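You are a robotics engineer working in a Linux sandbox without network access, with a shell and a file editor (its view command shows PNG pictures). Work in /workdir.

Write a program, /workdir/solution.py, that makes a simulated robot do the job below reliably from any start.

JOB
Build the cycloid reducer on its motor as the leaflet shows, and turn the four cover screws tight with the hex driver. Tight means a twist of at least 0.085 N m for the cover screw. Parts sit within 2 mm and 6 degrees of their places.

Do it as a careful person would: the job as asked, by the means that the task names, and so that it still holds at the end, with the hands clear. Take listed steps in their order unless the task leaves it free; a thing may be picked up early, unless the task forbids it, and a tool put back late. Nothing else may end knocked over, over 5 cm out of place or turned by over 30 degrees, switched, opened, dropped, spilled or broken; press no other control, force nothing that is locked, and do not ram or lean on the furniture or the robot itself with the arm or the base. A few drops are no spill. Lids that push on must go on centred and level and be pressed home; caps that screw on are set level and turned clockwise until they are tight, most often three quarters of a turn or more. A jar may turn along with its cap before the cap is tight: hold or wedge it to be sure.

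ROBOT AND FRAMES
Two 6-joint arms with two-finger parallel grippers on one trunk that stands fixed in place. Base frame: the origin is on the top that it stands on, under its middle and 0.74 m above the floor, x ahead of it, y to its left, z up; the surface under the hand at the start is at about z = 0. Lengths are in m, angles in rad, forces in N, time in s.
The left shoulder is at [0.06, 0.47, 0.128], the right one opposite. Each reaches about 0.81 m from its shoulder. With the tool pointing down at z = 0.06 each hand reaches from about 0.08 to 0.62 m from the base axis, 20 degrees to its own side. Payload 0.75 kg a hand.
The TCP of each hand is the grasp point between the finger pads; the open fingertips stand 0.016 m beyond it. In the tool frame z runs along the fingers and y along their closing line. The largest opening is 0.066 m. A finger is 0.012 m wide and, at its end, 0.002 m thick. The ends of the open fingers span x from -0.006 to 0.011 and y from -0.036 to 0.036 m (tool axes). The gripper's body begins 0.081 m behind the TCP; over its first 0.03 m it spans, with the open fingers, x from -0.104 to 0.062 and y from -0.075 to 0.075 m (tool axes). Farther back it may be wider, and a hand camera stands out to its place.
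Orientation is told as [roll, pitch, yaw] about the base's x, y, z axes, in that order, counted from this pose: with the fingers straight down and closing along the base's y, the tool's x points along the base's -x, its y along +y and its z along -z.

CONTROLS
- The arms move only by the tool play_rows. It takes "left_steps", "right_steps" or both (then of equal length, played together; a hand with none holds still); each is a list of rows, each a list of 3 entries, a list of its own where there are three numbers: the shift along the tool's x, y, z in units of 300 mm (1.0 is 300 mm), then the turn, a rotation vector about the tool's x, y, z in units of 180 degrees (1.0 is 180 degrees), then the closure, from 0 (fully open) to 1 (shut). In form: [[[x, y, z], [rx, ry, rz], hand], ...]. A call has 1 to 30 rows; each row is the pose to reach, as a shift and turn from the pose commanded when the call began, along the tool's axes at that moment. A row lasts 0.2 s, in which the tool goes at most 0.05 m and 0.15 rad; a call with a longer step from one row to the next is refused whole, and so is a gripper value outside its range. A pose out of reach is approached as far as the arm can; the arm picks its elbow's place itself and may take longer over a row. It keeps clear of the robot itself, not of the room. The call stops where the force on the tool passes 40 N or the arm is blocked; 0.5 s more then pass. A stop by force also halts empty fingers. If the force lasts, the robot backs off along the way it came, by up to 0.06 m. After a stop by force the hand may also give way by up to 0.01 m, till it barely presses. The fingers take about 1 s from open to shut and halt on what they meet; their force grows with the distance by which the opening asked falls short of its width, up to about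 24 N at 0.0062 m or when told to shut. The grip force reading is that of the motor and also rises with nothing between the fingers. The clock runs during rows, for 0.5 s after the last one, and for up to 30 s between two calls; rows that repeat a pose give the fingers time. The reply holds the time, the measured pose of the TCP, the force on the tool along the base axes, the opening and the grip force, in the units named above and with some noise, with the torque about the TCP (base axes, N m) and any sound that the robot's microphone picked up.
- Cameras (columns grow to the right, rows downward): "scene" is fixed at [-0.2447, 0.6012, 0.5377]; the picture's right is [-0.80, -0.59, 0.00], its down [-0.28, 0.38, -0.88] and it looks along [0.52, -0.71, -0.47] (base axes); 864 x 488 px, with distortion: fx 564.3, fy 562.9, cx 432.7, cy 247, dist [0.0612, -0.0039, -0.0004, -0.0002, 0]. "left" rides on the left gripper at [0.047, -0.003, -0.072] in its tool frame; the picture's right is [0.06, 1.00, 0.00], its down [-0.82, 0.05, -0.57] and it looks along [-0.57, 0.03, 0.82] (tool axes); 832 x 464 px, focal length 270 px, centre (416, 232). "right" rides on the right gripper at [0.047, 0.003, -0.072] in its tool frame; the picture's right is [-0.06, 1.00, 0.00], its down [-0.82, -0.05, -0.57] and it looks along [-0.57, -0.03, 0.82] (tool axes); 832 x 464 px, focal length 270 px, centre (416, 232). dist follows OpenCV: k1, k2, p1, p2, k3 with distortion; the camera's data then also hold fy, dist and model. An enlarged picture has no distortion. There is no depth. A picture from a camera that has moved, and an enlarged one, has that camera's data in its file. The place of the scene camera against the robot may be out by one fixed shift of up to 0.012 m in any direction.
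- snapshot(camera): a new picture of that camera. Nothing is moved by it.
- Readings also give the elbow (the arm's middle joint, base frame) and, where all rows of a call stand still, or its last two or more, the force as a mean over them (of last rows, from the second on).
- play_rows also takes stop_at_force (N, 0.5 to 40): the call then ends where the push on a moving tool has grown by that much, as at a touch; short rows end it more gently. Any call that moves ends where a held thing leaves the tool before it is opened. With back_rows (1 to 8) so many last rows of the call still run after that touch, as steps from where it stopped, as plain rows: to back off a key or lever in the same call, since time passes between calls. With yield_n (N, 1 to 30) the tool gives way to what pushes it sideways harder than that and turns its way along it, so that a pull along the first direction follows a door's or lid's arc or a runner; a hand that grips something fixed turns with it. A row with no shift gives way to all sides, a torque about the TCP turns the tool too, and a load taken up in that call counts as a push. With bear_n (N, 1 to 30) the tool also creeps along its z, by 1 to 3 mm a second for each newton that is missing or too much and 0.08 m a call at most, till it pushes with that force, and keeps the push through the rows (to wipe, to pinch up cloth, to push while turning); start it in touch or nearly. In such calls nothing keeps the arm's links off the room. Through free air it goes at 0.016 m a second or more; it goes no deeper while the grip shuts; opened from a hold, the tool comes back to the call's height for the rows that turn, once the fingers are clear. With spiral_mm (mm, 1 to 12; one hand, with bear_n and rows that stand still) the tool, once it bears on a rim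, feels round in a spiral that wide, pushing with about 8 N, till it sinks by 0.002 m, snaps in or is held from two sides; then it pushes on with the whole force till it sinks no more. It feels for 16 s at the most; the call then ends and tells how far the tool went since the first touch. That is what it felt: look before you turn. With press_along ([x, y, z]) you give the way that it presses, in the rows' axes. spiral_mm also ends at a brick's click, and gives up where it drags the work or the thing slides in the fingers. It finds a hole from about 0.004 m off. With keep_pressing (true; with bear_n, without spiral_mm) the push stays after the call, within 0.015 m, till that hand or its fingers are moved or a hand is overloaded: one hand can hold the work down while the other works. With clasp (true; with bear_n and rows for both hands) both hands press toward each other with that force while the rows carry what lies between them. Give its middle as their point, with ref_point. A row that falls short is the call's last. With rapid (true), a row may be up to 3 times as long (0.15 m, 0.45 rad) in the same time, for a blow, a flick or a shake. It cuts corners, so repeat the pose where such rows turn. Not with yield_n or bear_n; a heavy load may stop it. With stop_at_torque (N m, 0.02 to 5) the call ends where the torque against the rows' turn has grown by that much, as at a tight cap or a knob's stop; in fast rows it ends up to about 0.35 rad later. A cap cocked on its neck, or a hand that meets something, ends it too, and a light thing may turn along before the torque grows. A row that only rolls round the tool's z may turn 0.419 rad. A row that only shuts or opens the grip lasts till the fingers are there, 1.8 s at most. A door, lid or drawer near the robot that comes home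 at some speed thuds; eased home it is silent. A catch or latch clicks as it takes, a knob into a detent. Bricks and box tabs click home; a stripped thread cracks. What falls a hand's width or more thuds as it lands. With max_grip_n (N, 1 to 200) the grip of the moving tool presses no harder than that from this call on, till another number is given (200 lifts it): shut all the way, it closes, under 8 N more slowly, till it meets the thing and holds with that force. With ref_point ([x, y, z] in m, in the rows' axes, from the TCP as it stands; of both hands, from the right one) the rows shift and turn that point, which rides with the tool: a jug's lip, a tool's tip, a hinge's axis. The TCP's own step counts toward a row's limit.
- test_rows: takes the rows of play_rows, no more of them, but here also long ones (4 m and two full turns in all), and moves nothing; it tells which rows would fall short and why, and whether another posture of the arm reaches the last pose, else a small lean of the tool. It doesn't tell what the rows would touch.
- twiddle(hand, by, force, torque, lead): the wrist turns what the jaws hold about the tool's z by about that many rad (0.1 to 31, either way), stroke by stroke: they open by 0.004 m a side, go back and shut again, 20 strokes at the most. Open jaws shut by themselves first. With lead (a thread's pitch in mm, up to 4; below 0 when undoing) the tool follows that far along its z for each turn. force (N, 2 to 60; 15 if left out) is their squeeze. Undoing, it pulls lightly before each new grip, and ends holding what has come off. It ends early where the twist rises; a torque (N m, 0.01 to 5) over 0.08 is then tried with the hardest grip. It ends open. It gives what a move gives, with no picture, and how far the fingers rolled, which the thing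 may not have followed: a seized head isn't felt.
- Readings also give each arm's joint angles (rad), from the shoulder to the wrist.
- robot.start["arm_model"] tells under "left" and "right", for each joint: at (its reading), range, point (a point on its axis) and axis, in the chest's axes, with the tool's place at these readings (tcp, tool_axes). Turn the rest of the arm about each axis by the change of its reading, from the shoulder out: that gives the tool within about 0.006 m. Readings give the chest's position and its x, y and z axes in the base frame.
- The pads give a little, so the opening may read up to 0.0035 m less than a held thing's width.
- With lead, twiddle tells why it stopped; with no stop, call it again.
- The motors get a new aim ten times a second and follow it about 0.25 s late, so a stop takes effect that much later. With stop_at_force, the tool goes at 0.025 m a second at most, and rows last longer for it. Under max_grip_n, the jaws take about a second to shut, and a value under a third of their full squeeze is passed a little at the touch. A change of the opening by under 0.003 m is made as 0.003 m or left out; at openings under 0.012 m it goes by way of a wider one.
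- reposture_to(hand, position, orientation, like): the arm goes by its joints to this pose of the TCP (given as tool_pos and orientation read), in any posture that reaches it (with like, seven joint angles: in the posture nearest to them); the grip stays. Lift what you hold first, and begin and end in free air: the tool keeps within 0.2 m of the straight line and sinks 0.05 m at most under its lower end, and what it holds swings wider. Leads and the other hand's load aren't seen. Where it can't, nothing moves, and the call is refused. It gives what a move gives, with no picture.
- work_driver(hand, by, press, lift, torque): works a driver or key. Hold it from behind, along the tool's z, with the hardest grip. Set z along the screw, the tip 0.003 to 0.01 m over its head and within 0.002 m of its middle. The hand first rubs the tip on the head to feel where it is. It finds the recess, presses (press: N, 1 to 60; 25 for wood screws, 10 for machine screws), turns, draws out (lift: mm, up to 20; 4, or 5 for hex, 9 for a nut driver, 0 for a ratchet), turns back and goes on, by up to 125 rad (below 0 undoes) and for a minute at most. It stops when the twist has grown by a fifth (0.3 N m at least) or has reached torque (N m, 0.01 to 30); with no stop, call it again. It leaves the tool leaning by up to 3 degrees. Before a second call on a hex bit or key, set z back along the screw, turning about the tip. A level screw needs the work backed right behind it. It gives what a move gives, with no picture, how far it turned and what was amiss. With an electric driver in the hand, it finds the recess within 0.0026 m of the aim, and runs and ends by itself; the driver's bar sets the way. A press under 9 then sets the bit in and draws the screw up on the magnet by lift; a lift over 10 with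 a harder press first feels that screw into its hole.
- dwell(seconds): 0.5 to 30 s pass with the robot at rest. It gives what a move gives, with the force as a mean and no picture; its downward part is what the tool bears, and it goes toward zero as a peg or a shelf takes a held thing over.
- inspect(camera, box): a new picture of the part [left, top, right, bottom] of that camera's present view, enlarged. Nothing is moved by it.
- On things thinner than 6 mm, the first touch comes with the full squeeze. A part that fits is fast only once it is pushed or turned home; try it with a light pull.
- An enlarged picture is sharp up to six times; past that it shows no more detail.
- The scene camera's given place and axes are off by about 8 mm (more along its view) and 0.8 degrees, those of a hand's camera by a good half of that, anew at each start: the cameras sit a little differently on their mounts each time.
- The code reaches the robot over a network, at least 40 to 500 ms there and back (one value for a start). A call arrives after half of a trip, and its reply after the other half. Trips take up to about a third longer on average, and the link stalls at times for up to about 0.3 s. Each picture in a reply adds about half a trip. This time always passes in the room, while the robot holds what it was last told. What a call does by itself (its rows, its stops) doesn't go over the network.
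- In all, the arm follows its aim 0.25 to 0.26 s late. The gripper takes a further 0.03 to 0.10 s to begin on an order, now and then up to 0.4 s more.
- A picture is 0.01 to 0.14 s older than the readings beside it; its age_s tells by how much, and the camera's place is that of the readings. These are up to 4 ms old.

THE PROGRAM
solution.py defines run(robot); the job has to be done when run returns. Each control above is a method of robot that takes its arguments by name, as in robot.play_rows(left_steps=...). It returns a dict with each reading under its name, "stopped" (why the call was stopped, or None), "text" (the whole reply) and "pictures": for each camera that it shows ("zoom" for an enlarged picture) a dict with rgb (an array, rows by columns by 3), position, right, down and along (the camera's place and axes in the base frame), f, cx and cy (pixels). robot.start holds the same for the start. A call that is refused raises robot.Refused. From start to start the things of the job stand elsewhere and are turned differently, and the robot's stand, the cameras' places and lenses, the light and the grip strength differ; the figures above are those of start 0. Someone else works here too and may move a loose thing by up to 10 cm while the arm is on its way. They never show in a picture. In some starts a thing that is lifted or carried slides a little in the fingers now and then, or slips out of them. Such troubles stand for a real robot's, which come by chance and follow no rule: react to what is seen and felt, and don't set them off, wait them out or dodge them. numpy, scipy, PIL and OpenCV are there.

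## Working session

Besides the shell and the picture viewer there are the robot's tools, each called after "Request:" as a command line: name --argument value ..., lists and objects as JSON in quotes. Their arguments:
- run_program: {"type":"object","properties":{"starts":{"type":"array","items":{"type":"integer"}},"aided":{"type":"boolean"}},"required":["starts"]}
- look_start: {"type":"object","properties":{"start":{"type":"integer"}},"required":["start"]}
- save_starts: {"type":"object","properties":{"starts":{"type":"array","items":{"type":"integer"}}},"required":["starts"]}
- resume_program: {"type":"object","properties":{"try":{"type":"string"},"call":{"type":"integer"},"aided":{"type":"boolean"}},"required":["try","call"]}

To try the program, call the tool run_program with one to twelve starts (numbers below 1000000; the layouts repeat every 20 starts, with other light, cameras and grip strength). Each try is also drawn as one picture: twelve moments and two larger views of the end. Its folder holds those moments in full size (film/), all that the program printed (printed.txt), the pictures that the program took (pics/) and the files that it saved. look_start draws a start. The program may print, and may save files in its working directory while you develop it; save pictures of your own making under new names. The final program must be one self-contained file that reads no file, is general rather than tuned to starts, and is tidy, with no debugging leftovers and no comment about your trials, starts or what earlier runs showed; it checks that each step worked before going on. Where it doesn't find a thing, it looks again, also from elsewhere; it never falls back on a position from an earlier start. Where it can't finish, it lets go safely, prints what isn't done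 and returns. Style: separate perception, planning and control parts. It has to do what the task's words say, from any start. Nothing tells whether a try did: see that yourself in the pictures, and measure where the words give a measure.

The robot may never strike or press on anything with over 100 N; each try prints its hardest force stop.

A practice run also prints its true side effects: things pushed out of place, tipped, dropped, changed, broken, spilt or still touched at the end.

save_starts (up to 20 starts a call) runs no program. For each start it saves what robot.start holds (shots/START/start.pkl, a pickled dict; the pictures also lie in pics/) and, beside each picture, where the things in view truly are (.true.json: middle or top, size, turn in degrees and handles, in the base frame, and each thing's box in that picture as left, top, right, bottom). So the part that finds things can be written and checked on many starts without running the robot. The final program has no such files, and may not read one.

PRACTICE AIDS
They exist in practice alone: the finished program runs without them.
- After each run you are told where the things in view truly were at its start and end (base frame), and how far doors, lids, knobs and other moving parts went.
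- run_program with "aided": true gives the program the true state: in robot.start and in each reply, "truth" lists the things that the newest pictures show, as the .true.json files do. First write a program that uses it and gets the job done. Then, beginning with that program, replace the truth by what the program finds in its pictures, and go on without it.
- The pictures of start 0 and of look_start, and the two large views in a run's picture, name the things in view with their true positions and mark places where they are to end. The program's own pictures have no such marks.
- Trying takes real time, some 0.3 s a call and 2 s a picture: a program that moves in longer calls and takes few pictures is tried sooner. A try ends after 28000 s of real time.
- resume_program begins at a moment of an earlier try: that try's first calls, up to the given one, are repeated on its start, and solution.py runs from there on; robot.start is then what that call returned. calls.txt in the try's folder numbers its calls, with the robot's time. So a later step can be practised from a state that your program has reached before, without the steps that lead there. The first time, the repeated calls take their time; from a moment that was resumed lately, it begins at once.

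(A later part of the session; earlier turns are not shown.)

```bash
cd /workdir; cat src/d_chain.py src/d_chain2.py src/e1_plan.py src/e2_scene.py
```

```text
# ======================================================================================
# Planning: the arm's chain of joints
# ======================================================================================


class Chain:
    """Base, shoulder, elbow, forearm roll, wrist pitch and spin, signed as they are read."""

    UPPER, FORE, HAND, BEND = 0.30585, 0.30, 0.1997, 0.196
    LOW = np.array([-3.054, -1.815, 0.035, -3.054, -1.833, -3.054])
    HIGH = np.array([3.054, 1.222, 3.107, 3.054, 2.199, 3.054])
    GIVE = np.array([0, 10.9, 10.5, 40.6, 14.9, 0]) * 1e-3
    FRICTION = np.array([2.4, 3.3, 6.7, 3.1, 3.4, 2.7]) * 1e-3
    LOAD_FRICTION = np.array([0, 0.56, 0.07, 0.2, 0.2, 0])

    def __init__(self, side):
        self.outward = 1 if side == "left" else -1
        self.shoulder = np.array([0.06, 0.47 * self.outward, 0.128])
        self.signs = np.array([-self.outward, 1, 1, -self.outward, 1, -self.outward])
        self.swivel, self.offsets, self.tip = 0.0, np.zeros(6), np.zeros(6)

    def frames(self, angles):
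        """The hand's pose, and a point on each joint's axis with the direction of that axis."""
        q = np.asarray(angles) * self.signs
        base = rot_z(q[0])
        fore = base @ rot_y(q[1] + q[2])
        rolled = fore @ rot_z(q[3])
        hand = rolled @ rot_y(q[4]) @ rot_z(q[5])
        elbow = self.shoulder + self.UPPER * (base @ rot_y(q[1] + self.BEND))[:, 2]
        wrist = elbow + self.FORE * fore[:, 2]
        points = np.array([self.shoulder, self.shoulder, elbow, wrist, wrist, wrist])
        axes = np.array([UP, base[:, 1], base[:, 1], fore[:, 2], rolled[:, 1], hand[:, 2]]) * self.signs[:, None]
        return pose(wrist + self.HAND * hand[:, 2], hand), points, axes

    def hand(self, angles):
        return self.frames(angles)[0]

    def command(self, angles, senses=0.0, press=0.0, point=(0, 0, 0)):
        """The pose to command so that the soft joints come to these angles, moving in these senses (-1 to 1),
        while this point of the hand presses straight down with a force (N)."""
        hand, points, axes = self.frames(angles)
        levers = hand[:3, 3] - points + 1.89 * (points[3] - points) - press / 2.3 * (apply(hand, point) - points)
        levers[:2] += 1.82 * (points[2] - points[:2])
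        sag = self.GIVE * np.cross(axes, levers)[:, 2]
        return self.hand(angles + sag + senses * (self.FRICTION + self.LOAD_FRICTION * np.abs(sag)))

    def angles(self, hand):
        """The joint angles for a pose of the hand, elbow up; None beyond the arm's length."""
        wrist = hand[:3, 3] - self.HAND * hand[:3, 2] - self.shoulder
        bend = (wrist @ wrist - self.UPPER ** 2 - self.FORE ** 2) / (2 * self.UPPER * self.FORE)
        if abs(bend) >= 1:
            return None
        bend, base = math.acos(bend), heading(wrist)
        lean = math.atan2(math.hypot(*wrist[:2]), wrist[2])
        lean -= math.atan2(self.FORE * math.sin(bend), self.UPPER + self.FORE * math.cos(bend))
        rest = (rot_z(base) @ rot_y(lean + bend)).T @ hand[:3, :3]
        return self.signs * [base, lean - self.BEND, bend + self.BEND, math.atan2(rest[1, 2], rest[0, 2]),
                             math.acos(min(1.0, rest[2, 2])), math.atan2(rest[2, 1], -rest[2, 0])]

    def true_frames(self, angles):
        """The frames as they really are at these readings: the arm is off by a swivel about the trunk,
        by an offset in each joint and by a twist at the fingertips."""
        hand, points, axes = self.frames(angles + self.offsets)
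        swivel = rot_z(self.swivel)
        return pose(rotation=swivel) @ hand @ twist_pose(self.tip), points @ swivel.T, axes @ swivel.T

    def true_hand(self, angles):
        return self.true_frames(angles)[0]

    def reach(self, hand):
        """The readings at which the fingers really have this pose; None where they can't."""
        angles = self.angles(pose(rotation=rot_z(-self.swivel)) @ hand @ inverse(twist_pose(self.tip)))
        return None if angles is None else angles - self.offsets


class Calibration:
    """Finds both arms' errors, and the motor's place, from the views that they had of it."""

    ARM_SPREAD = np.r_[np.array([1.5, 1.0, 1.0, 1.0, 3.0, 3.0, 3.0]) * DEG, [0.7 * MM] * 3, [0.25 * DEG] * 3]
    VIEW_SPREAD = np.r_[[0.25 * MM] * 3, [0.1 * DEG] * 3]

    def __init__(self, chains):
        self.chains, self.sightings, self.motor = chains, [], None

    def count(self, chain):
        return sum(sighting[0] is chain for sighting in self.sightings)

    def add(self, chain, angles, fit):
        """Takes in a fit of the motor that was made with the arm at these angles."""
        if self.motor is None:
            self.motor = pose([*fit.pose[:2, 3], PLATE_HEIGHT], rot_z(heading(fit.pose[:3, 0])))
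        spread = np.linalg.inv(fit.information + np.eye(6)) + np.diag(self.VIEW_SPREAD ** 2)
        self.sightings.append((chain, angles, inverse(chain.true_hand(angles)) @ fit.pose, np.linalg.inv(spread)))
        for width in (1e4, 100, 30, 12):
            self.refine(width)

    def refine(self, width):
        """One step of least squares, in which views that miss by much more than width count for little."""
        stiffness = np.r_[np.tile(self.ARM_SPREAD ** -2.0, 2), 1, 1, 1]
        values = np.concatenate([np.r_[c.swivel, c.offsets, c.tip] for c in self.chains] + [np.zeros(3)])
        matrix, pull = np.diag(stiffness), stiffness * values
        turn = self.motor[:3, :3]
        for chain, angles, in_hand, information in self.sightings:
            hand, points, axes = chain.true_frames(angles)
            seen = hand @ in_hand
            miss = pose_twist(inverse(self.motor) @ seen)
            points, axes = np.vstack([0 * UP, points, [hand[:3, 3]] * 3]), np.vstack([UP, axes, hand[:3, :3].T])
            turns = np.hstack([np.cross(axes, seen[:3, 3] - points) @ turn, axes @ turn])
            shifts = np.hstack([hand[:3, :3].T @ turn, np.zeros((3, 3))])
            rows, first = np.zeros((29, 6)), 13 * self.chains.index(chain)
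            rows[first:first + 13] = np.vstack([turns[:7], shifts, turns[7:]])
            rows[26:] = -np.eye(6)[[0, 1, 5]]
            weighted = rows @ information / (1 + miss @ information @ miss / width)
            matrix += weighted @ rows.T
            pull += weighted @ miss
        values -= np.linalg.solve(matrix, pull)
        for chain, errors in zip(self.chains, values[:26].reshape(2, 13)):
            chain.swivel, chain.offsets, chain.tip = errors[0], errors[1:7], errors[7:]
        self.motor = self.motor @ pose([*values[26:28], 0], rot_z(values[28]))


# ======================================================================================
# Planning: keeping clear of things
# ======================================================================================


@functools.lru_cache(64)
def hand_spheres(opening):
    """Spheres (x, y, z, radius; hand frame) that fill the gripper at this opening."""
    spheres = []
    for z in (17, 13, 8, 2, -5, -13, -22, -32, -43, -55, -68):
        back, front, inner, outer = (np.interp(-z, (-17, 8, 50, 81), edge) for edge in (
            (-1.5, -10.5, -25, -25), (8.6, 13.4, 22, 25), (0, 2.5, 5, 5), (1.8, 12.9, 32, 30)))
        spheres += [(x, side * (opening / 2 / MM + y), z, 0 if z > -10 else 3)
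                    for x in np.linspace(back, front, 3) for y in (inner, outer) for side in (-1, 1)]
    spheres += [(x, y, -98, 22) for x in (-4, 24) for y in (-60, -30, 0, 30, 60)]
    spheres += [(47, 0, -92, 17), (-80, 0, -125, 35), (-42, 0, -112, 22), (0, 0, -140, 38), (0, 0, -200, 45)]
    return np.array(spheres) * MM


class Obstacles:
    """The bench top and a set of slabs."""

    def __init__(self, slabs):
        self.middles = np.array([middle for middle, _, _ in slabs])
        self.halves = np.array([half for _, half, _ in slabs])
        self.radii = np.array([radius for _, _, radius in slabs])

    def distances(self, points, chosen=slice(None)):
        """From each chosen slab (rows) to each point (columns)."""
        middles = self.middles[chosen]
        beyond = np.abs((points - middles[:, None, :3, 3]) @ middles[:, :3, :3]) - self.halves[chosen, None]
        x, y, up = np.moveaxis(beyond, 2, 0)
        out = np.hypot(np.maximum(x, 0), np.maximum(y, 0)) + np.minimum(np.maximum(x, y), 0) - self.radii[chosen, None]
        return np.hypot(np.maximum(out, 0), np.maximum(up, 0)) + np.minimum(np.maximum(out, up), 0)

    def gaps(self, points, radii=0.0, bench=True):
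        """How much room each of these spheres has, counted up to 0.05 m."""
        middle = points.mean(0)
        near = self.distances(middle[None])[:, 0] < (np.linalg.norm(points - middle, axis=1) + radii).max() + 0.05
        room = self.distances(points, near).min(0, initial=1.0)
        return np.minimum((np.minimum(room, points[:, 2]) if bench else room) - radii, 0.05)

    def hides(self, point, eye):
        return self.distances(point + np.linspace(0, 1, 60)[:, None] ** 2 * (eye - point)).min() < 0

    def support(self, place):
        """The top of the low block that lies under this place, or else the bench."""
        tops = self.middles[:, 2, 3] + self.halves[:, 2]
        under = [top for k, top in enumerate(tops) if top < 0.07 and self.halves[k, 0] > 0
                 and self.distances(np.array([[*place[:2], top - MM]]), [k])[0, 0] < 0]
        return np.array([*place[:2], max(under, default=0.0)])

    def hand_gaps(self, hand, opening):
        spheres = hand_spheres(round(opening, 3))
        return self.gaps(apply(hand, spheres[:, :3]), spheres[:, 3])

    def arm_gap(self, chain, angles, opening, load=None):
        """The least room of the arm, its hand and the points (hand frame) of what that holds."""
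        hand, joints, _ = chain.true_frames(angles)
        forearm = joints[2] + np.linspace(0, 0.85, 6)[:, None] * (joints[3] - joints[2])
        gap = min(self.hand_gaps(hand, opening).min(), self.gaps(forearm, 0.04).min())
        return gap if load is None else min(gap, self.gaps(apply(hand, load)).min())


def strain(chain, angles):
    """0 for an easy posture, growing toward the joints' ends and the singular postures; inf beyond."""
    if angles is None:
        return math.inf
    room = np.r_[angles - chain.LOW, chain.HIGH - angles, angles[4] - 0.15, [angles[2] - chain.BEND - 0.22] * 2]
    return math.inf if room.min() < 0.08 else float(np.sum(np.maximum(1 - room / 0.5, 0) ** 2))


def row_steps(chain, start, goal, shift=0.04, turn=0.12):
    """The joint angles on the straight way from start to goal, at most this shift and turn apart."""
    hands = [chain.hand(start + share * (goal - start)) for share in np.linspace(0, 1, 7)]
    steps = [difference(a, b) for a, b in zip(hands, hands[1:])]
    count = max(1, math.ceil(6 * max(max(norm(step[:3]) / shift, norm(step[3:]) / turn) for step in steps)))
    return [start + (k + 1) / count * (goal - start) for k in range(count)]


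def raised(chain, angles, lift):
    """The posture with the hand lifted, and drawn in toward the shoulder as far as that takes."""
    hand = shifted(chain.hand(angles), lift * UP)
    inward = unit((chain.shoulder - hand[:3, 3]) * (1, 1, 0))
    for pull in np.arange(0, 0.2, 0.01):
        higher = chain.angles(shifted(hand, pull * inward))
        if strain(chain, higher) < math.inf and np.abs(higher - angles).max() < 1.5:
            return higher
    return angles


def plan_route(obstacles, chain, start, goal, opening, load=None):
    """Corners (joint angles) of a clear way from start to goal, or None."""
    ends = [(chain.hand(end)[:3, 3], obstacles.arm_gap(chain, end, opening, load)) for end in (start, goal)]

    @functools.cache
    def shortfall(a, b):
        worst = 0.0
        for angles in row_steps(chain, np.array(a), np.array(b), 0.012, 0.07):
            place = chain.hand(angles)[:3, 3]
            wanted = min([0.022] + [0.8 * gap - 0.001 + 0.25 * norm(place - end) for end, gap in ends])
            worst = max(worst, wanted - obstacles.arm_gap(chain, angles, opening, load))
            if worst > 0.015:
                break
        return worst

    def length(corners):
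        return sum(norm((np.array(b) - a) * (3, 3, 2, 0.7, 1, 0.5)) for a, b in zip(corners, corners[1:]))

    lifts = (0, 0.03, 0.07, 0.12, 0.18)
    firsts, lasts = ({tuple(raised(chain, end, lift) if lift else end) for lift in lifts} for end in (start, goal))
    middles = [[]] + [[tuple(np.r_[base, -0.35, 1.6, 0, 1.6, (start[5] + goal[5]) / 2])]
                      for base in (start[0], goal[0], (start[0] + goal[0]) / 2, 0.5)]
    routes = sorted(([tuple(start), first, *middle, last, tuple(goal)]
                     for first in firsts for last in lasts for middle in middles), key=length)
    for allowed in (0.0, 0.007, 0.014):
        for corners in routes:
            legs = [(a, b) for a, b in zip(corners, corners[1:]) if a != b]
            if all(shortfall(a, b) <= allowed for a, b in legs):
                return [np.array(b) for _, b in legs]
    return None


# ======================================================================================
# Planning: what stands where
# ======================================================================================

MOTOR_SLABS = ([slab(-60, -49, 2, (84, 64)), slab(-49, 0, 8, (55, 55)), slab(0, 16, 5), slab(0, 27, 3)]
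               + [slab(0, 21, 3, at=at) for at in PINS] + [slab(0, 29, 9, at=at) for at in POSTS])
RACK_SLABS = [slab(0, 16, 0, (80, 12)), slab(0, 4, 0, (91, 12))]
STAND_SLABS = [slab(0, 45, 0, (18, 18)), slab(0, 4, 0, (31, 18))]
LEAFLET_SLABS = [(pose([0.094, 0, 0.121], rot_y(28.5 * DEG)), np.array([0.025, 0.218, 0.154]), 0.0),
                 slab(0, 120, 0, (60, 218), (135, 0))]
UNKNOWN_SLABS = [slab(0, 150, 0, (400, 600), (400, 0)), slab(0, 280, 0, (140, 600), (700, 0))]
ROBOT_SLABS = ([slab(0, 44, 50), slab(0, 102, 36), (pose([-0.093, 0, 0.4], rot_y(-0.3)), np.array([0, 0, 0.33]), 0.02)]
               + [slab(0, high, radius, at=(60, y)) for high, radius in ((24, 110), (104, 86), (155, 54)) for y in (-470, 470)])


STAND_DEPTH = 0.041
TIGHT_HEIGHT = 0.0167

# A part's place in the motor's frame.  The fingers bring it to drop above that, within slack,
# and it may first meet something at entry above there.
Seat = collections.namedtuple("Seat", "kind pose entry slack drop", defaults=(0.0025, 0.0))


def placed(slabs, placement):
    return [(placement @ middle, half, radius) for middle, half, radius in slabs]


class Thing:
    def __init__(self, kind, placement, seated=False):
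        self.kind, self.pose, self.seated, self.tight = kind, placement, seated, False

    @property
    def middle(self):
        return apply(self.pose, self.kind.middle)

    @property
    def top(self):
        return apply(self.pose, self.kind.height * UP)

    @property
    def on_motor(self):
        return self.middle[2] > PLATE_HEIGHT


class Scene:
    """The fixtures, by name, and the loose and the fitted things."""

    SLABS = {"motor": MOTOR_SLABS, "rack": RACK_SLABS, "stand": STAND_SLABS, "leaflet": LEAFLET_SLABS,
             "unknown": UNKNOWN_SLABS}

    def __init__(self):
        self.fixtures, self.things, self.tool = {"unknown": pose()}, [], None

    def seated(self, kind):
        return [thing for thing in self.things if thing.kind is kind and thing.seated]

    def loose(self, kind):
        return [thing for thing in self.things if thing.kind is kind and not thing.seated]

    def obstacles(self, without=None, things=True):
        slabs = list(ROBOT_SLABS)
        for name, placement in self.fixtures.items():
            slabs += placed(self.SLABS[name], placement)
        for thing in self.things if things else ():
            if thing is not without:
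                slabs += placed(thing.kind.slabs, thing.pose)
        return Obstacles(slabs)

    def next_seat(self, kind):
        count = len(self.seated(kind))
        if kind is ROLLER:
            return Seat(kind, pose([*PINS[count] * MM, 0]), 0.021)
        if kind is CAM:
            return Seat(kind, pose([0.003, 0, 0]), 0.027)
        if kind is DISC:
            return Seat(kind, pose([0.003, 0, 0], rot_z(30 * DEG)), 0.021)
        if kind is FLANGE:
            return Seat(kind, pose(0.0005 * UP, rot_z(30 * DEG)), 0.021)
        if kind is BEARING:
            return Seat(kind, pose(0.022 * UP), 0.029, 0.031)
        if kind is COVER:
            return Seat(kind, pose(0.026 * UP), 0.025, 0.0015)
        return Seat(kind, pose([*POSTS[count] * MM, 0.023]), 0.008, 0.003, 0.002)

    def assembly(self):
        """The shape of the motor with what has been fitted to it, screws apart."""
        shape = motor_shape()
        for thing in self.things:
            if thing.seated and thing.kind not in (SCREW, DRIVER):
                shape.add(thing.kind.shape, inverse(self.fixtures["motor"]) @ thing.pose)
        return shape

    def find_fixtures(self, views):
        """Takes the rack, the leaflet and the driver in its stand from views of the bench; True if all were seen."""
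        names = ["rack", "leaflet"]
        found = {name: spot(views, name) for name in [*names, "driver"]}
        if not all(found.values()):
            return False
        self.fixtures.pop("unknown", None)
        self.fixtures.update({name: found[name][0][1] for name in names})
        place = found["driver"][0][1][:3, 3]
        self.fixtures["stand"] = pose(place, self.fixtures["rack"][:3, :3])
        self.tool = Thing(DRIVER, pose(place + 0.004 * UP), seated=True)
        self.things = [self.tool]
        return True

    def find_parts(self, views):
        """Replaces the loose parts by those that the views of the bench show."""
        self.things = [thing for thing in self.things if thing.seated or thing.on_motor]
        cover, fixed = self.obstacles(), self.obstacles(things=False)
        for kind in PARTS:
            missing = kind.count - sum(thing.kind is kind for thing in self.things)
            for _, found in spot(views, kind.name) if missing else ():
                point = found[:3, 3] + 0.007 * UP
                eyes = [view.camera[:3, 3] for view in views if view.shows(view.project(point))[0]]
                if missing and not all(cover.hides(point, eye) for eye in eyes):
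                    self.things.append(Thing(kind, kind.resting(fixed.support(point), heading(found[:3, 0]), kind.tilts[0])))
                    missing -= 1
```

```bash
cd /workdir; cat src/e3_grasp.py src/e4_drive.py src/f_arm.py
```

```text
# ======================================================================================
# Planning: views and grasps
# ======================================================================================

TIP_CORNERS = np.array([[8.6, 0, 17.0], [-1.25, 0, 16.7]]) * MM
FULL_OPENING = 0.066
STRADDLE = 0.032
PLAY = 0.009
HOVER = 0.035
CLEAR = 0.018

# Shifts to try one after the other where something does not go in.
MISSES = [0 * UP] * 2 + [(0.001 + 0.0001 * k) * level(2.4 * k) for k in range(7)]

Grasp = collections.namedtuple("Grasp", "hand width cost")
Plan = collections.namedtuple("Plan", "cost arm grasp target", defaults=(math.inf, None, None, None))


def vantage(chain, mount, point, rotation, distance, off_axis=14 * DEG):
    """The joint angles at which the camera sees the point from this distance, clear of the fingers."""
    sight = mount[:3, 3] + distance * np.array([-math.sin(off_axis), 0, math.cos(off_axis)])
    return chain.reach(pose(point - rotation @ sight, rotation))


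def survey_postures(chain, aside):
    """Postures from which one arm's camera covers its half of the bench, moved outward by aside."""
    postures = []
    for x, y, yaw, pitch in ((0.16, 0.22, 0, 0.42), (0.22, 0.22, 0, 0.2), (0.3, 0.22, 0, 0.05), (0.37, 0.22, 0, -0.12),
                             (0.42, 0.22, 0, -0.3), (0.27, 0.16, -1.1, -0.15)):
        options = (chain.reach(pose([x, (y + aside) * chain.outward, 0.32], hand_rotation(yaw * chain.outward, pitch - less)))
                   for less in (0, 0.08, 0.16, 0.24, 0.32))
        postures += [angles for angles in options if strain(chain, angles) < math.inf][:1]
    return postures


def choose_vantage(obstacles, arm, point, distance, pitches, setbacks):
    """An easy posture from which the arm has a free view of the point, or None."""
    options = []
    for rank, pitch in enumerate(pitches):
        for yaw in YAWS:
            angles = vantage(arm.chain, arm.mount, point, hand_rotation(yaw, pitch), distance)
            if strain(arm.chain, angles) < math.inf:
                cost = strain(arm.chain, angles) + setback_cost(setbacks, arm, arm.chain.true_hand(angles))
                options.append((cost + 0.1 * rank + 0.1 * abs(angles[5]), angles))
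    for _, angles in sorted(options, key=lambda option: option[0]):
        eye = apply(arm.chain.true_hand(angles), arm.mount[:3, 3])
        if obstacles.arm_gap(arm.chain, angles, FULL_OPENING) > 0.02 and not obstacles.hides(point, eye):
            return angles
    return None


def tips_below_pad(rotation):
    return ((PAD - TIP_CORNERS) @ rotation.T)[:, 2].max()


def upright_grasp(kind, yaw, pitch):
    """The hand in the frame of a standing part."""
    rotation = hand_rotation(yaw, pitch)
    return pose((kind.floor + tips_below_pad(rotation)) * UP - rotation @ PAD, rotation)


def grasps(kind, placement, rough):
    """The ways to take a part that rests in this pose.  Rough ones do for moving it but not for fitting it."""
    axis = placement[:3, 2]
    if axis[2] > 0.9:
        return [Grasp(upright_grasp(kind, yaw, pitch), kind.width, 0.8 * abs(pitch))
                for pitch in np.array([0, -12, 12, -24, 24, -36, 36, -46]) * DEG for yaw in YAWS]
    floor = apply(placement, kind.points)[:, 2].min()
    ways = [(180, -40, 0.0), (180, -32, 0.4), (180, -46, 0.3), (0, 32, 1.2)]
    if rough:
        ways += [(yaw + flip, pitch, 0.5 * abs(pitch) * DEG + cost) for yaw, cost in ((0, 0), (90, 0.7), (25, 1), (-25, 1))
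                 for flip in (0, 180) for pitch in (0, -15, 15, -30, 30, -42)]
    found = []
    for yaw, pitch, cost in ways:
        rotation, lengthwise = hand_rotation(heading(axis) + yaw * DEG, pitch * DEG), yaw % 180 == 90
        centre = apply(placement, kind.middle if lengthwise else kind.hold * UP)
        pad = np.array([*centre[:2], max(centre[2], floor + 0.3 * MM + tips_below_pad(rotation))])
        pad -= (pad[2] - centre[2]) * math.tan(pitch * DEG) * level(heading(axis) + yaw * DEG)
        width = kind.height if lengthwise else kind.width
        found.append(Grasp(inverse(placement) @ pose(pad - rotation @ PAD, rotation), width, cost))
    return sorted(found, key=lambda grasp: grasp.cost)


def approach_cost(obstacles, chain, hand, opening, rise):
    """How awkward it is to come straight down to this pose from rise above it; inf where it can't be done."""
    cost, postures = 0.0, []
    for lift in (rise, 0, rise / 2):
        postures.append(chain.reach(shifted(hand, lift * UP)))
        cost = max(cost, strain(chain, postures[-1]))
        if cost == math.inf or np.abs(postures[0] - postures[-1]).max() > 0.8:
            return math.inf
    depth = -hand_spheres(round(opening, 3))[:, 2]
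    wanted, spare = np.interp(depth, (-0.017, 0.0, 0.08), (0.001, 0.003, 0.007)), math.inf
    for lift in (0.0012, 0.012, rise):
        spare = min(spare, (obstacles.hand_gaps(shifted(hand, lift * UP), opening) / wanted).min())
        if spare < 0.3:
            return math.inf
    if obstacles.arm_gap(chain, postures[0], opening) < 0.001:
        return math.inf
    return cost + 1.5 * max(0.0, 1.5 - spare) ** 2 + 0.1 * abs(postures[1][3])


class Planner:
    """Chooses arm, grasp and target for moving one thing.  setbacks are (arm, hand pose) that went wrong."""

    def __init__(self, scene, arms, thing, setbacks):
        self.scene, self.arms, self.thing, self.kind, self.setbacks = scene, arms, thing, thing.kind, setbacks
        self.obstacles, self.known = scene.obstacles(thing), {}

    def cost(self, arm, hand, width, rise):
        key = arm.side, width, rise, (hand.round(4) + 0.0).tobytes()
            self.known[key] = approach_cost(self.obstacles, arm.chain, hand, width + PLAY, rise)
            if self.known[key] < math.inf:
                self.known[key] += setback_cost(self.setbacks, arm, hand)

    def best_target(self, arm, grasp, targets, rise, start, bound=math.inf):
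        """targets are (extra cost, pose), the cheapest first; start is the posture that the arm comes from."""
        best = Plan(bound)
        for extra, target in targets:
            if extra >= best.cost:
                break
            cost = extra + self.cost(arm, target @ grasp.hand, grasp.width, rise)
            if cost < best.cost:
                cost += 0.05 * norm(arm.chain.reach(target @ grasp.hand) - start)
                best = min(best, Plan(cost, arm, grasp, target), key=lambda plan: plan.cost)
        return best

    def transfer(self, placement, targets, rise, rough=False, bound=math.inf):
        """The cheapest way from this pose to one of the targets in one grasp; no arm if none is under the bound."""
        best = Plan(bound)
        for grasp in grasps(self.kind, placement, rough):
            if grasp.cost + targets[0][0] >= best.cost:
                break
            for arm in self.arms:
                hand = placement @ grasp.hand
                cost = grasp.cost + self.cost(arm, hand, grasp.width, HOVER)
                if cost < best.cost:
                    plan = self.best_target(arm, grasp, targets, rise, arm.chain.reach(hand), best.cost - cost)
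                    best = plan._replace(cost=plan.cost + cost) if plan.arm else best
        return best

    def free_places(self):
        """Places on the bench with room all round, the roomiest first."""
        grid = np.array([(x, y, 0) for x in np.arange(0.1, 0.5, 0.01) for y in np.arange(-0.4, 0.41, 0.01)])
        room = np.minimum(*(self.obstacles.distances(grid + (0, 0, z)).min(0) + z / 2 for z in (0.002, 0.05)))
        merit = np.minimum(room - self.kind.size, 0.06) - 0.05 * np.linalg.norm(grid - (0.25, 0, 0), axis=1)
        places = []
        while len(places) < 14 and merit.max() > 0.004:
            places.append(grid[merit.argmax()])
            merit[np.linalg.norm(grid - places[-1], axis=1) < 0.07] = -1
        return places

    def resting_poses(self):
        """Poses on the free places that differ from the present one by a turn about the vertical alone."""
        tilt = min(self.kind.tilts, key=lambda tilt: abs(math.cos(tilt) - self.thing.pose[2, 2]))
        own = Rotation.from_matrix(self.thing.pose[:3, :3]).as_euler("ZYZ")[2] if tilt else 0.0
        return [self.kind.resting(place, yaw, tilt) @ pose(rotation=rot_z(own))
                for place in self.free_places() for yaw in YAWS[::2]]

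    def relay(self, targets, rise, bound):
        """The cheapest way to a place on the bench from where the thing can go on to one of the targets."""
        stops = [(self.transfer(stop, targets, rise, bound=bound).cost, stop) for stop in self.resting_poses()]
        stops = sorted((stop for stop in stops if stop[0] < bound), key=lambda stop: stop[0])
        return self.transfer(self.thing.pose, stops, HOVER, True, bound) if stops else Plan()

    def targets(self, seat):
        return [(0.0, seat @ turn) for turn in self.kind.turns()]

    def direct(self, seat, rise):
        return self.transfer(self.thing.pose, self.targets(seat), rise)

    def plan(self, seat, rise):
        """A plan, and whether it ends at the seat."""
        direct = self.direct(seat, rise)
        relay = self.relay(self.targets(seat), rise, min(direct.cost, 12) - 1) if direct.cost > 1.8 else Plan()
        return (relay, False) if relay.arm else (direct, True)

    def put_away(self, arm):
        """Where on the bench this arm can leave the thing that it holds."""
        grasp = Grasp(inverse(arm.held), arm.opening, 0.0)
        return self.best_target(arm, grasp, [(0.0, stop) for stop in self.resting_poses()], HOVER, arm.angles)

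    def press(self, seat):
        """How to set both fingertips on the top of a ring, to either side of its shaft."""
        plans = []
        for pitch in np.array([0, -10, -20]) * DEG:
            rotation = hand_rotation(0, pitch)
            hand = pose(self.kind.height * UP - rotation @ TIP_CORNERS.mean(0), rotation)
            for arm in self.arms:
                costs = [(approach_cost(self.obstacles, arm.chain, target @ hand, STRADDLE, 0.06), target)
                         for _, target in self.targets(seat)]
                cost, target = min(costs, key=lambda pair: pair[0])
                cost += 3 * abs(pitch) + norm(arm.chain.shoulder - seat[:3, 3]) + setback_cost(self.setbacks, arm, target @ hand)
                plans.append(Plan(cost, arm, Grasp(hand, STRADDLE, 0.0), target) if cost < math.inf else Plan())
        return min(plans, key=lambda plan: plan.cost)


def setback_cost(setbacks, arm, hand):
    return sum(2.5 * math.exp(-norm(difference(hand, other) / np.repeat((0.06, 0.6), 3)) ** 2)
               for culprit, other in setbacks if culprit is arm)


# ======================================================================================
# Planning: the driver's grasp and its strokes
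# ======================================================================================

SIXTH = 60 * DEG


def driver_grasp(yaw, lean):
    """The hand in the driver's frame, on two flats of the handle, with the camera on the lower side."""
    rotation = hand_rotation(yaw, -lean)
    return pose(DRIVER.hold * UP - rotation @ HANDLE_PAD, rotation)


def straightened(held, straight, share):
    """The driver's pose in the hand, swung part of the way back to a former direction about the fingers' hold."""
    return turned(held, HANDLE_PAD, share * rot_vector(turn_onto(held[:3, 2], straight[:3, 2])))


def stroke_span(obstacles, chain, held, head):
    """The least and the greatest yaw of the widest stroke that the arm can make on this screw head, or None."""
    yaws = np.arange(120) * 6 * DEG
    postures = []
    for yaw in yaws[:60]:
        low, high = (chain.reach(pose(head + lift * UP, rot_z(yaw)) @ inverse(held)) for lift in (-0.004, 0.012))
        easy = max(strain(chain, low), strain(chain, high)) < 1.5
        postures.append(low if easy and obstacles.arm_gap(chain, low, DRIVER.width) > 0.012 else None)
    best, first = (0.0, 0.0), 0
    for k, (before, here) in enumerate(zip(postures * 2, (postures * 2)[1:]), 1):
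        if before is None or here is None or np.abs(here - before).max() > 0.3:
            first = k
        best = max(best, (yaws[first], yaws[k]), key=lambda span: span[1] - span[0])
    sixths = min(int((best[1] - best[0] - 14 * DEG) // SIXTH), 4)
    return tuple(sum(best) / 2 + way * (sixths * SIXTH + 5 * DEG) / 2 for way in (-1, 1)) if sixths > 0 else None


def plan_driver(obstacles, arms, placement, heads, setbacks):
    """The arm and grasp that serve the first of these screw heads, and the others as well as may be."""
    best = Plan()
    for arm in arms:
        for lean in np.array([15, 24, 30, 36, 42]) * DEG:
            hands = [driver_grasp(k * SIXTH, lean) for k in range(6)]
            costs = [approach_cost(obstacles, arm.chain, placement @ hand, DRIVER.width + PLAY, 0.07)
                     + setback_cost(setbacks, arm, placement @ hand) for hand in hands]
            if min(costs) < math.inf:
                hand = hands[np.argmin(costs)]
                strokes = [stroke_span(obstacles, arm.chain, inverse(hand), head) for head in heads]
                cost = min(costs) + sum(2 * (1 + lean) / (span[1] - span[0]) if span else 4 for span in strokes)
                if strokes[0] and cost < best.cost:
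                    best = Plan(cost, arm, Grasp(hand, DRIVER.width, 0.0))
    return best


# ======================================================================================
# Control: one arm with its hand and camera
# ======================================================================================


class Trouble(Exception):
    """A step did not go as planned."""


class Stopped(Trouble):
    """The robot ended a move early."""


class Arm:
    """Moves one arm.  Poses are those of the real fingers; aim is the pose last commanded, as it is read.

    load is the thing in the fingers and held its pose in the hand's frame.
    """

    def __init__(self, robot, side):
        self.robot, self.side, self.chain = robot, side, Chain(side)
        self.note(robot.start)
        self.aim, self.sought, self.aim_known = self.chain.command(self.angles), self.angles, False
        self.closure, self.trim = 0.0, np.zeros(6)
        self.lens = View(robot.start["pictures"][side])
        self.mount = self.given_mount = inverse(self.reading) @ self.lens.camera
        self.load, self.held, self.parked = None, None, False

    def note(self, reply):
        turn = Rotation.from_euler("xyz", reply[self.side + "_orientation"]).as_matrix() @ FINGERS_DOWN
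        self.opening = reply[self.side + "_grip_width"]
        self.angles = np.delete(reply[self.side + "_joint angles"], 2)
        self.read(pose(reply[self.side + "_tool_pos"], turn))
        return reply

    def read(self, reading):
        angles = self.chain.angles(reading)
        self.reading, self.angles = reading, self.angles if angles is None else angles

    @property
    def hand(self):
        return self.chain.true_hand(self.angles)

    def posture(self, hand):
        angles = self.chain.reach(hand)
        if angles is None:
            raise Trouble("a pose is beyond the %s arm's reach" % self.side)
        return angles

    def play(self, aims, **options):
        """Commands these poses, in rows that are short enough."""
        rows = []
        for last, aim in zip([self.aim] + aims, aims):
            step = difference(aim, last)
            count = math.ceil(max(norm(step[:3]) / 0.048, norm(step[3:]) / 0.145, 1))
            rows += [between(last, aim, (k + 1) / count) for k in range(count)]
        while rows:
            twists = []
            while rows and len(twists) < 30 and (not twists or norm(twists[-1][3:]) < 2.6):
                last = rows.pop(0)
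                twists.append(pose_twist(inverse(self.aim) @ last))
            steps = [[(twist[:3] / 0.3).tolist(), (twist[3:] / math.pi).tolist(), self.closure] for twist in twists]
            reply = self.note(self.robot.play_rows(**{self.side + "_steps": steps}, **options))
            self.aim = last
            if reply["stopped"] or "out of reach" in reply["text"]:
                self.aim = self.reading if "now the measured" in reply["text"] else self.chain.command(self.angles)
                self.sought, self.aim_known = self.angles, False
                raise Stopped(reply["stopped"] or "the %s arm fell short" % self.side)

    def move(self, postures, press=0.0, point=(0, 0, 0), **options):
        """Goes through these joint angles row by row, making up for the joints' sag and friction."""
        aims = [self.chain.command(angles, np.clip((angles - earlier) / 0.002, -1, 1), force, point)
                for angles, earlier, force in zip(postures, [self.sought] * 3 + postures, press * np.ones(len(postures)))]
        self.sought, self.parked = postures[-1], False
        self.play([pose(aim[:3, 3] + self.trim[:3], rot(self.trim[3:]) @ aim[:3, :3]) for aim in aims], **options)

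    def renew_aim(self):
        """Orders the present pose outright, so that the commanded pose is known."""
        aim = self.chain.command(self.angles)
        turn = Rotation.from_matrix(aim[:3, :3] @ FINGERS_DOWN).as_euler("xyz")
        self.note(self.robot.reposture_to(hand=self.side, position=aim[:3, 3].tolist(), orientation=turn.tolist(),
                                          like=np.insert(self.angles, 2, 0).tolist()))
        self.aim, self.aim_known = aim, True

    def travel(self, obstacles, goal):
        """Goes to these joint angles round the obstacles."""
        if not self.aim_known:
            self.renew_aim()
        load = apply(self.held, self.load.kind.points) if self.load else None
        corners = plan_route(obstacles, self.chain, self.angles, goal, self.opening, load)
        if corners is None:
            raise Trouble("no clear way for the %s arm" % self.side)
        postures = [self.angles]
        for corner in corners:
            postures += row_steps(self.chain, postures[-1], corner) + [corner]
        self.sought, self.trim = self.angles, np.zeros(6)
        self.move(postures)

    def glide(self, hand, step=0.008, **options):
        """Goes straight to a pose, by at most this shift a row."""
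        start = self.chain.true_hand(self.sought)
        way = difference(hand, start)
        count = math.ceil(max(norm(way[:3]) / step, norm(way[3:]) / 0.1, 1) - 1e-6)
        self.move([self.posture(between(start, hand, (k + 1) / count)) for k in range(count)], **options)

    def rise(self, height):
        """Goes straight up, and toward the shoulder where the arm is too short for that."""
        self.glide(self.chain.true_hand(raised(self.chain, self.sought, height)))

    def sink(self, hand, height):
        """Comes down to this height over a pose by stages, and at each makes up for what the joints are off."""
        for extra, gain in ((0.009, 0.8), (0.004, 0.5), (0.0, 0.35)):
            goal = shifted(hand, (height + extra) * UP)
            self.sought = self.angles
            self.glide(goal, 0.003)
            self.trim += gain * difference(goal, self.hand)

    def height_over(self, hand):
        return self.hand[2, 3] - hand[2, 3]

    def lower(self, hand, beyond=0.0):
        """Goes down to a pose, or that much beyond, or till it meets something; gives the height that is left."""
        height = min(self.chain.true_hand(self.sought)[2, 3] - hand[2, 3], self.height_over(hand) + 0.001)
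        while True:
            height = max(height - 0.003, -beyond)
            self.glide(shifted(hand, height * UP), 0.001)
            if height == -beyond or self.height_over(hand) - height > 0.0022:
                return self.height_over(hand)

    def circle(self, hand, point, radius, force):
        """Circles over a pose, at the present height, while this point of the hand presses straight down."""
        middle = shifted(hand, (self.height_over(hand) - 0.001) * UP)
        sizes = np.r_[np.linspace(0.3, 1, 6), np.ones(6), np.linspace(1, 0, 8)]
        self.move([self.posture(shifted(middle, size * radius * level(0.8 * k))) for k, size in enumerate(sizes)],
                  force, point)
        return self.height_over(hand)

    def push(self, hand, point, most):
        """Presses this point of the hand down toward a pose, the harder the less it gives."""
        force = 8
        with contextlib.suppress(Stopped):
            while force <= most:
                before = self.height_over(hand)
                self.glide(shifted(hand, max(before - 0.003, 0) * UP), 0.001, press=force, point=point)
                force += 4 if before - self.height_over(hand) < 0.0015 else 0

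    def grip(self, opening):
        closure = float(np.clip(1 - opening / FULL_OPENING, 0, 1))
        if closure != self.closure:
            self.closure = closure
            self.play([self.aim])

    def picture(self, box):
        view = View(self.robot.inspect(camera=self.side, box=[float(edge) for edge in box])["pictures"]["zoom"])
        self.read(view.camera @ inverse(self.given_mount))
        view.camera = self.hand @ self.mount
        block_fingers(view, self.hand, self.opening)
        return view

    def look(self, point, radius):
        """An enlarged picture of what lies within radius of this point."""
        local = apply(inverse(self.hand @ self.mount), point)
        size = np.array([self.lens.width, self.lens.height])
        half = size / 2 / np.clip(size[1] / 2 * local[2] ** 2 / norm(local) / radius / self.lens.f, 1, 6)
        middle = np.clip(self.lens.pixels(local), half, size - half)
        return self.picture([*(middle - half), *(middle + half)])

    def find_mount(self):
        """Finds the camera's seat on the hand from where it sees the open fingertips."""
        view = self.picture([187, 20, 645, 275.4])
        fit = fit_fingers(view, self.hand, self.opening)
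        if fit.share > 0.8:
            self.mount = inverse(fit.pose) @ view.camera
        return fit.share > 0.8
```

```bash
cd /workdir; cat src/g_cell.py src/h_fit.py
```

```text
# ======================================================================================
# Control: both arms in the scene, and going to look at things
# ======================================================================================


class Cell:
    """Both arms, what they know of the scene, and the hand poses at which something went wrong."""

    def __init__(self, robot):
        self.arms = [Arm(robot, "left"), Arm(robot, "right")]
        self.scene, self.setbacks, self.active = Scene(), [], self.arms[0]

    def planner(self, thing):
        return Planner(self.scene, self.arms, thing, self.setbacks)

    def park(self, arm):
        if not arm.parked:
            self.active = arm
            home = pose([0.3, 0.44 * arm.chain.outward, 0.32], hand_rotation(0))
            arm.travel(self.scene.obstacles(arm.load), arm.posture(home))
            arm.parked = True

    def go(self, arm, angles):
        """Takes one arm to these joint angles, with the other out of its way."""
        self.park(self.arms[arm is self.arms[0]])
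        self.active = arm
        arm.travel(self.scene.obstacles(arm.load), angles)


class Scout:
    """Takes the cameras to where they see what is needed, and keeps the scene up to date."""

    WIDE = [187, 0, 645, 255.4]
    FAR_VIEWS = [(0, -0.2, 0.27), (0.8, -0.1, 0.27), (-0.8, -0.1, 0.27), (0, -0.5, 0.29)]
    NEAR_VIEWS = [(0, -0.6, 0.19), (0.7, -0.5, 0.2), (1.2, -0.6, 0.19), (1.6, 0, 0.19), (0.5, 0.3, 0.2), (0, 0, 0.17),
                  (-0.5, 0.3, 0.2), (-1.6, 0, 0.19), (-1.2, -0.6, 0.19), (-0.7, -0.5, 0.2)]

    def __init__(self, cell):
        self.cell, self.scene = cell, cell.scene
        self.calibration = Calibration([arm.chain for arm in cell.arms])
        self.surveys = 0

    def survey(self):
        """Pictures of the whole bench, each time from other places, as (arm, joint angles, view)."""
        aside, self.surveys = (0, 0.06, -0.03, 0.12)[self.surveys % 4], self.surveys + 1
        shots = []
        for arm in sorted(self.cell.arms, key=lambda arm: arm.parked):
            for angles in survey_postures(arm.chain, aside):
                self.cell.go(arm, angles)
                arm.grip(FULL_OPENING)
                view = arm.picture(self.WIDE)
                shots.append((arm, arm.angles, view))
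        return shots

    @staticmethod
    def views(shots):
        """The views, placed by what is known of the arms by now."""
        for arm, angles, view in shots:
            view.camera = arm.chain.true_hand(angles) @ arm.mount
        return [view for _, _, view in shots]

    def find_mount(self, arm):
        for x, y in ((0.3, 0.44), (0.24, 0.3), (0.34, 0.34), (0.2, 0.2), (0.3, 0.2)):
            self.cell.go(arm, arm.posture(pose([x, y * arm.chain.outward, 0.32], hand_rotation(0, 0.15))))
            if arm.find_mount():
                return
        raise Trouble("the %s camera doesn't make out its fingers" % arm.side)

    def calibrate(self, arm, motor, vantages):
        """Looks at the motor, believed to be at this pose, from several sides; tells how often it was made out."""
        shape, obstacles, before = motor_shape(), self.scene.obstacles(), self.calibration.count(arm.chain)
        for yaw, pitch, distance in vantages:
            rotation = hand_rotation(heading(motor[:3, 3] - arm.chain.shoulder) + yaw, pitch)
            angles = vantage(arm.chain, arm.mount, motor[:3, 3], rotation, distance)
            if strain(arm.chain, angles) < 0.5 and obstacles.arm_gap(arm.chain, angles, FULL_OPENING) > 0.015:
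                self.cell.go(arm, angles)
                reach, sweep = ((0.055, 6.2), (0.02, 0.2), (0.008, 0.1))[min(self.calibration.count(arm.chain), 2)]
                view = arm.look(motor[:3, 3], 0.067 + reach)
                fit = fit_motor(view, shape, motor, reach, sweep)
                if fit.share > 0.45:
                    self.calibration.add(arm.chain, arm.angles, fit)
                    motor = self.calibration.motor
        return self.calibration.count(arm.chain) - before

    def get_bearings(self):
        """Finds the cameras' seats, the arms' errors, the fixtures and the parts."""
        arms = self.cell.arms
        for arm in arms:
            self.find_mount(arm)
        for _ in range(4):
            shots = self.survey()
            for _, place in spot(self.views(shots), "motor")[:2]:
                for arm in sorted(arms, key=lambda arm: arm.parked):
                    if self.calibration.count(arm.chain) < 2:
                        known = self.calibration.motor
                        self.calibrate(arm, shifted(place, PLATE_HEIGHT * UP) if known is None else known, self.FAR_VIEWS)
            if all(self.calibration.count(arm.chain) for arm in arms) and self.scene.find_fixtures(self.views(shots)):
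                break
        else:
            raise Trouble("the motor, the driver, the rack or the leaflet was not found")
        self.scene.fixtures["motor"] = self.calibration.motor
        if not all([self.calibrate(arm, self.calibration.motor, self.NEAR_VIEWS) for arm in arms]):
            raise Trouble("the motor was not made out from close by")
        self.scene.fixtures["motor"] = self.calibration.motor
        self.scene.find_fixtures(self.views(shots))
        self.scene.find_parts(self.views(shots))

    def face(self, arms, point, distance, pitches):
        """Takes the first of these arms that can see the point to where it does."""
        for arm in arms:
            angles = choose_vantage(self.scene.obstacles(), arm, point, distance, pitches, self.cell.setbacks)
            if angles is not None:
                self.cell.go(arm, angles)
                arm.grip(FULL_OPENING)
                return arm
        raise Trouble("no clear view of [%.2f, %.2f]" % tuple(point[:2]))

    def observe(self, arms, thing):
        """Measures the pose of a thing that rests somewhere."""
        kind = thing.kind
        pitches = (-0.75, -0.6, -0.45) if kind in (FLANGE, DRIVER) else (0, -0.2, 0.2, -0.4, 0.4, -0.6)
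        top = apply(thing.pose, kind.points)[:, 2].max()
        arm = self.face(arms, np.array([*thing.middle[:2], top + MM]), 0.13 + 1.2 * min(kind.size, 0.05), pitches)
        fit = fit_fallen(arm.look(thing.middle, kind.size + 0.014), kind, thing.pose, 0.012)
        if fit.share < 0.55:
            raise Trouble("the %s is not where it was seen" % kind.name)
        thing.pose = fit.pose

    def check_hold(self, arm):
        """Measures how the load lies in the fingers."""
        kind = arm.load.kind
        view = arm.look(apply(arm.hand @ arm.held, kind.middle), kind.size + 0.008)
        for play in (1, 2.5):
            fit = fit_held(view, kind, arm.hand, arm.held, play)
            if fit.share > 0.7:
                break
        if fit.share < 0.5:
            raise Trouble("the %s does not lie in the fingers as it should" % kind.name)
        arm.held = inverse(arm.hand) @ fit.pose

    def sight(self, arm, seat):
        """The pose of a seat on the motor, as this arm finds it in its present posture."""
        motor = self.scene.fixtures["motor"]
        view = arm.look(apply(motor, seat[:3, 3]), 0.055)
        for block in placed(arm.load.kind.slabs, arm.hand @ arm.held) if arm.load else ():
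            view.block(view.project(slab_points([block])), view.f / 100)
        fit = fit_assembly(view, self.scene.assembly(), motor)
        return (fit.pose if fit.share > 0.4 and fit.count > 100 else motor) @ seat


# ======================================================================================
# Control: taking, setting down and fitting
# ======================================================================================


class Fitter:
    """Moves things with the fingers."""

    def __init__(self, cell, scout):
        self.cell, self.scene, self.scout = cell, cell.scene, scout

    def take(self, arm, thing, grasp):
        kind, opening = thing.kind, grasp.width + PLAY
        clear = apply(thing.pose, kind.points)[:, 2].max() - apply(thing.pose @ grasp.hand, TIP_CORNERS)[:, 2].min() + 0.003
        hover = max(HOVER, clear + 0.014)
        arm.grip(opening)
        self.cell.go(arm, arm.posture(shifted(thing.pose @ grasp.hand, hover * UP)))
        fit = fit_resting(arm.look(thing.middle, kind.size + 0.008), kind, thing.pose, 0.005)
        if fit.share < 0.5:
            raise Trouble("the %s is not under the fingers" % kind.name)
        thing.pose = fit.pose
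        hand = thing.pose @ grasp.hand
        arm.sink(hand, clear)
        if arm.lower(hand, 0.001 if kind is SCREW else 0.0) > 0.004:
            raise Trouble("the fingers met something above the %s" % kind.name)
        held = inverse(arm.hand) @ thing.pose
        arm.grip(0)
        if not -0.0035 < arm.opening - grasp.width < 0.0025:
            raise Trouble("the fingers missed the %s" % kind.name)
        arm.load, arm.held = thing, shifted(held, (0, inverse(grasp.hand)[1, 3] - held[1, 3], 0))
        arm.rise(hover)

    def release(self, arm):
        """Eases the push, lets the load go where it is, and draws back."""
        sought = arm.chain.true_hand(arm.sought)
        arm.glide(shifted(sought, max(arm.hand[2, 3] - sought[2, 3] - 0.0007, 0) * UP))
        thing, arm.load = arm.load, None
        thing.pose = arm.hand @ arm.held
        arm.grip(arm.opening + PLAY)
        tips = apply(arm.hand, TIP_CORNERS)[:, 2].min()
        arm.rise(max(HOVER, apply(thing.pose, thing.kind.points)[:, 2].max() - tips + 0.015))

    def set_down(self, arm, target):
        """Sets the load down on the bench in this pose."""
        thing, hand = arm.load, target @ inverse(arm.held)
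        self.cell.go(arm, arm.posture(shifted(hand, HOVER * UP)))
        arm.sink(hand, 0.006)
        arm.lower(hand, 0.002)
        self.release(arm)
        thing.pose = target

    @staticmethod
    def coax(arm, hand, slack):
        """Lowers the load to this pose of the hand, circling where it catches; tells whether it got there."""
        efforts = ((0.002, 3), (0.003, 4)) if arm.load.kind is SCREW else ((0.0025, 5), (0.003, 8))
        left, tries = arm.lower(hand), 0
        while left > slack and tries < len(efforts):
            before, left, tries = left, arm.circle(hand, arm.held[:3, 3], *efforts[tries]), tries + 1
            if before - left > 0.002:
                left, tries = arm.lower(hand), 0
        return left <= slack

    def insert(self, arm, find_target, entry, slack):
        """Lowers the load into a seat, trying round about where it does not go in; gives the seat's pose."""
        for miss in MISSES:
            self.scout.check_hold(arm)
            target = find_target()
            hand = shifted(target, miss) @ inverse(arm.held)
            arm.sink(hand, entry + 0.003)
            if self.coax(arm, hand, slack):
                return target
            arm.glide(shifted(hand, (entry + CLEAR) * UP))
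        raise Trouble("the %s does not go in" % arm.load.kind.name)

    @staticmethod
    def press_on(arm, seat):
        """Centres the ring in the fingers on the end of its shaft and pushes it down."""
        hand = seat @ inverse(arm.held)
        arm.circle(hand, arm.held[:3, 3], 0.002, 6)
        arm.push(hand, arm.held[:3, 3], 28)

    def press_home(self, thing, seat):
        """Pushes a ring down its shaft with both fingertips; gives the arm that did it."""
        plan = self.cell.planner(thing).press(seat)
        if plan.arm is None:
            raise Trouble("no arm can press the %s" % thing.kind.name)
        arm, left = plan.arm, thing.pose[2, 3] - seat[2, 3]
        self.cell.go(arm, arm.posture(shifted(plan.target @ plan.grasp.hand, (left + HOVER) * UP)))
        arm.grip(plan.grasp.width)
        seen = fit_seated(arm.look(thing.middle, 0.03), thing.kind, seat, [left], 0.002)
        hand = pose([*seen.pose[:2, 3], seat[2, 3]], plan.target[:3, :3]) @ plan.grasp.hand
        arm.sink(hand, left + 0.004)
        arm.lower(hand)
        arm.push(hand, TIP_CORNERS.mean(0), 32)
        arm.glide(shifted(hand, (arm.height_over(hand) + HOVER) * UP), 0.005)
        return arm

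    def check_seat(self, arm, thing, seat, heights):
        """Measures a part that was let go over its seat; gives how far it stands above it."""
        fit = fit_seated(arm.look(apply(seat, thing.kind.middle), thing.kind.size + 0.012), thing.kind, seat, heights)
        if fit.share < 0.4 or angle_between(fit.pose[:3, 2], seat[:3, 2]) > 5 * DEG:
            raise Trouble("the %s is not on its seat" % thing.kind.name)
        thing.pose = fit.pose
        return fit.pose[2, 3] - seat[2, 3]

    def fetch(self, seat):
        """Takes up a part for this seat, by way of better places on the bench if need be; gives its target."""
        motor = self.scene.fixtures["motor"]
        target, rise = shifted(motor @ seat.pose, seat.drop * UP), seat.entry + CLEAR
        plans = [(self.cell.planner(thing).direct(target, rise), thing) for thing in self.scene.loose(seat.kind)]
        plan, thing = min(plans, key=lambda pair: (not pair[1].on_motor, pair[0].cost))
        for _ in range(4):
            arms = sorted(self.cell.arms, key=lambda arm: (arm is not plan.arm, norm(arm.chain.shoulder - thing.middle)))
            self.scout.observe(arms, thing)
            plan, final = self.cell.planner(thing).plan(target, rise)
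            if plan.arm is None:
                break
            self.take(plan.arm, thing, plan.grasp)
            if final:
                self.cell.go(plan.arm, plan.arm.posture(shifted(plan.target, rise * UP) @ inverse(plan.arm.held)))
                return plan.arm, inverse(motor) @ plan.target
            self.set_down(plan.arm, plan.target)
        raise Trouble("no way to bring the %s to its seat" % seat.kind.name)

    def fit(self, seat):
        """Brings a part to its seat and makes sure that it is home."""
        arm, place = self.fetch(seat)
        thing = arm.load
        target = self.insert(arm, lambda: self.scout.sight(arm, place), seat.entry, seat.slack)
        if seat.kind is BEARING:
            self.press_on(arm, target)
        self.release(arm)
        home = shifted(target, -seat.drop * UP)
        height = self.check_seat(arm, thing, home, np.arange(0, seat.drop + seat.slack + 0.002, 0.002))
        for _ in range(3):
            if seat.kind is BEARING and height > 0.001:
                height = self.check_seat(self.press_home(thing, home), thing, home, np.arange(0, height + 0.002, 0.002))
        if height > 0.0015:
            raise Trouble("the %s stands %.0f mm above its seat" % (seat.kind.name, height / MM))
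        twist = heading((inverse(home) @ thing.pose)[:3, 0]) if seat.kind.period else 0.0
        thing.pose, thing.seated = self.scene.fixtures["motor"] @ seat.pose @ pose(rotation=rot_z(twist)), True
```

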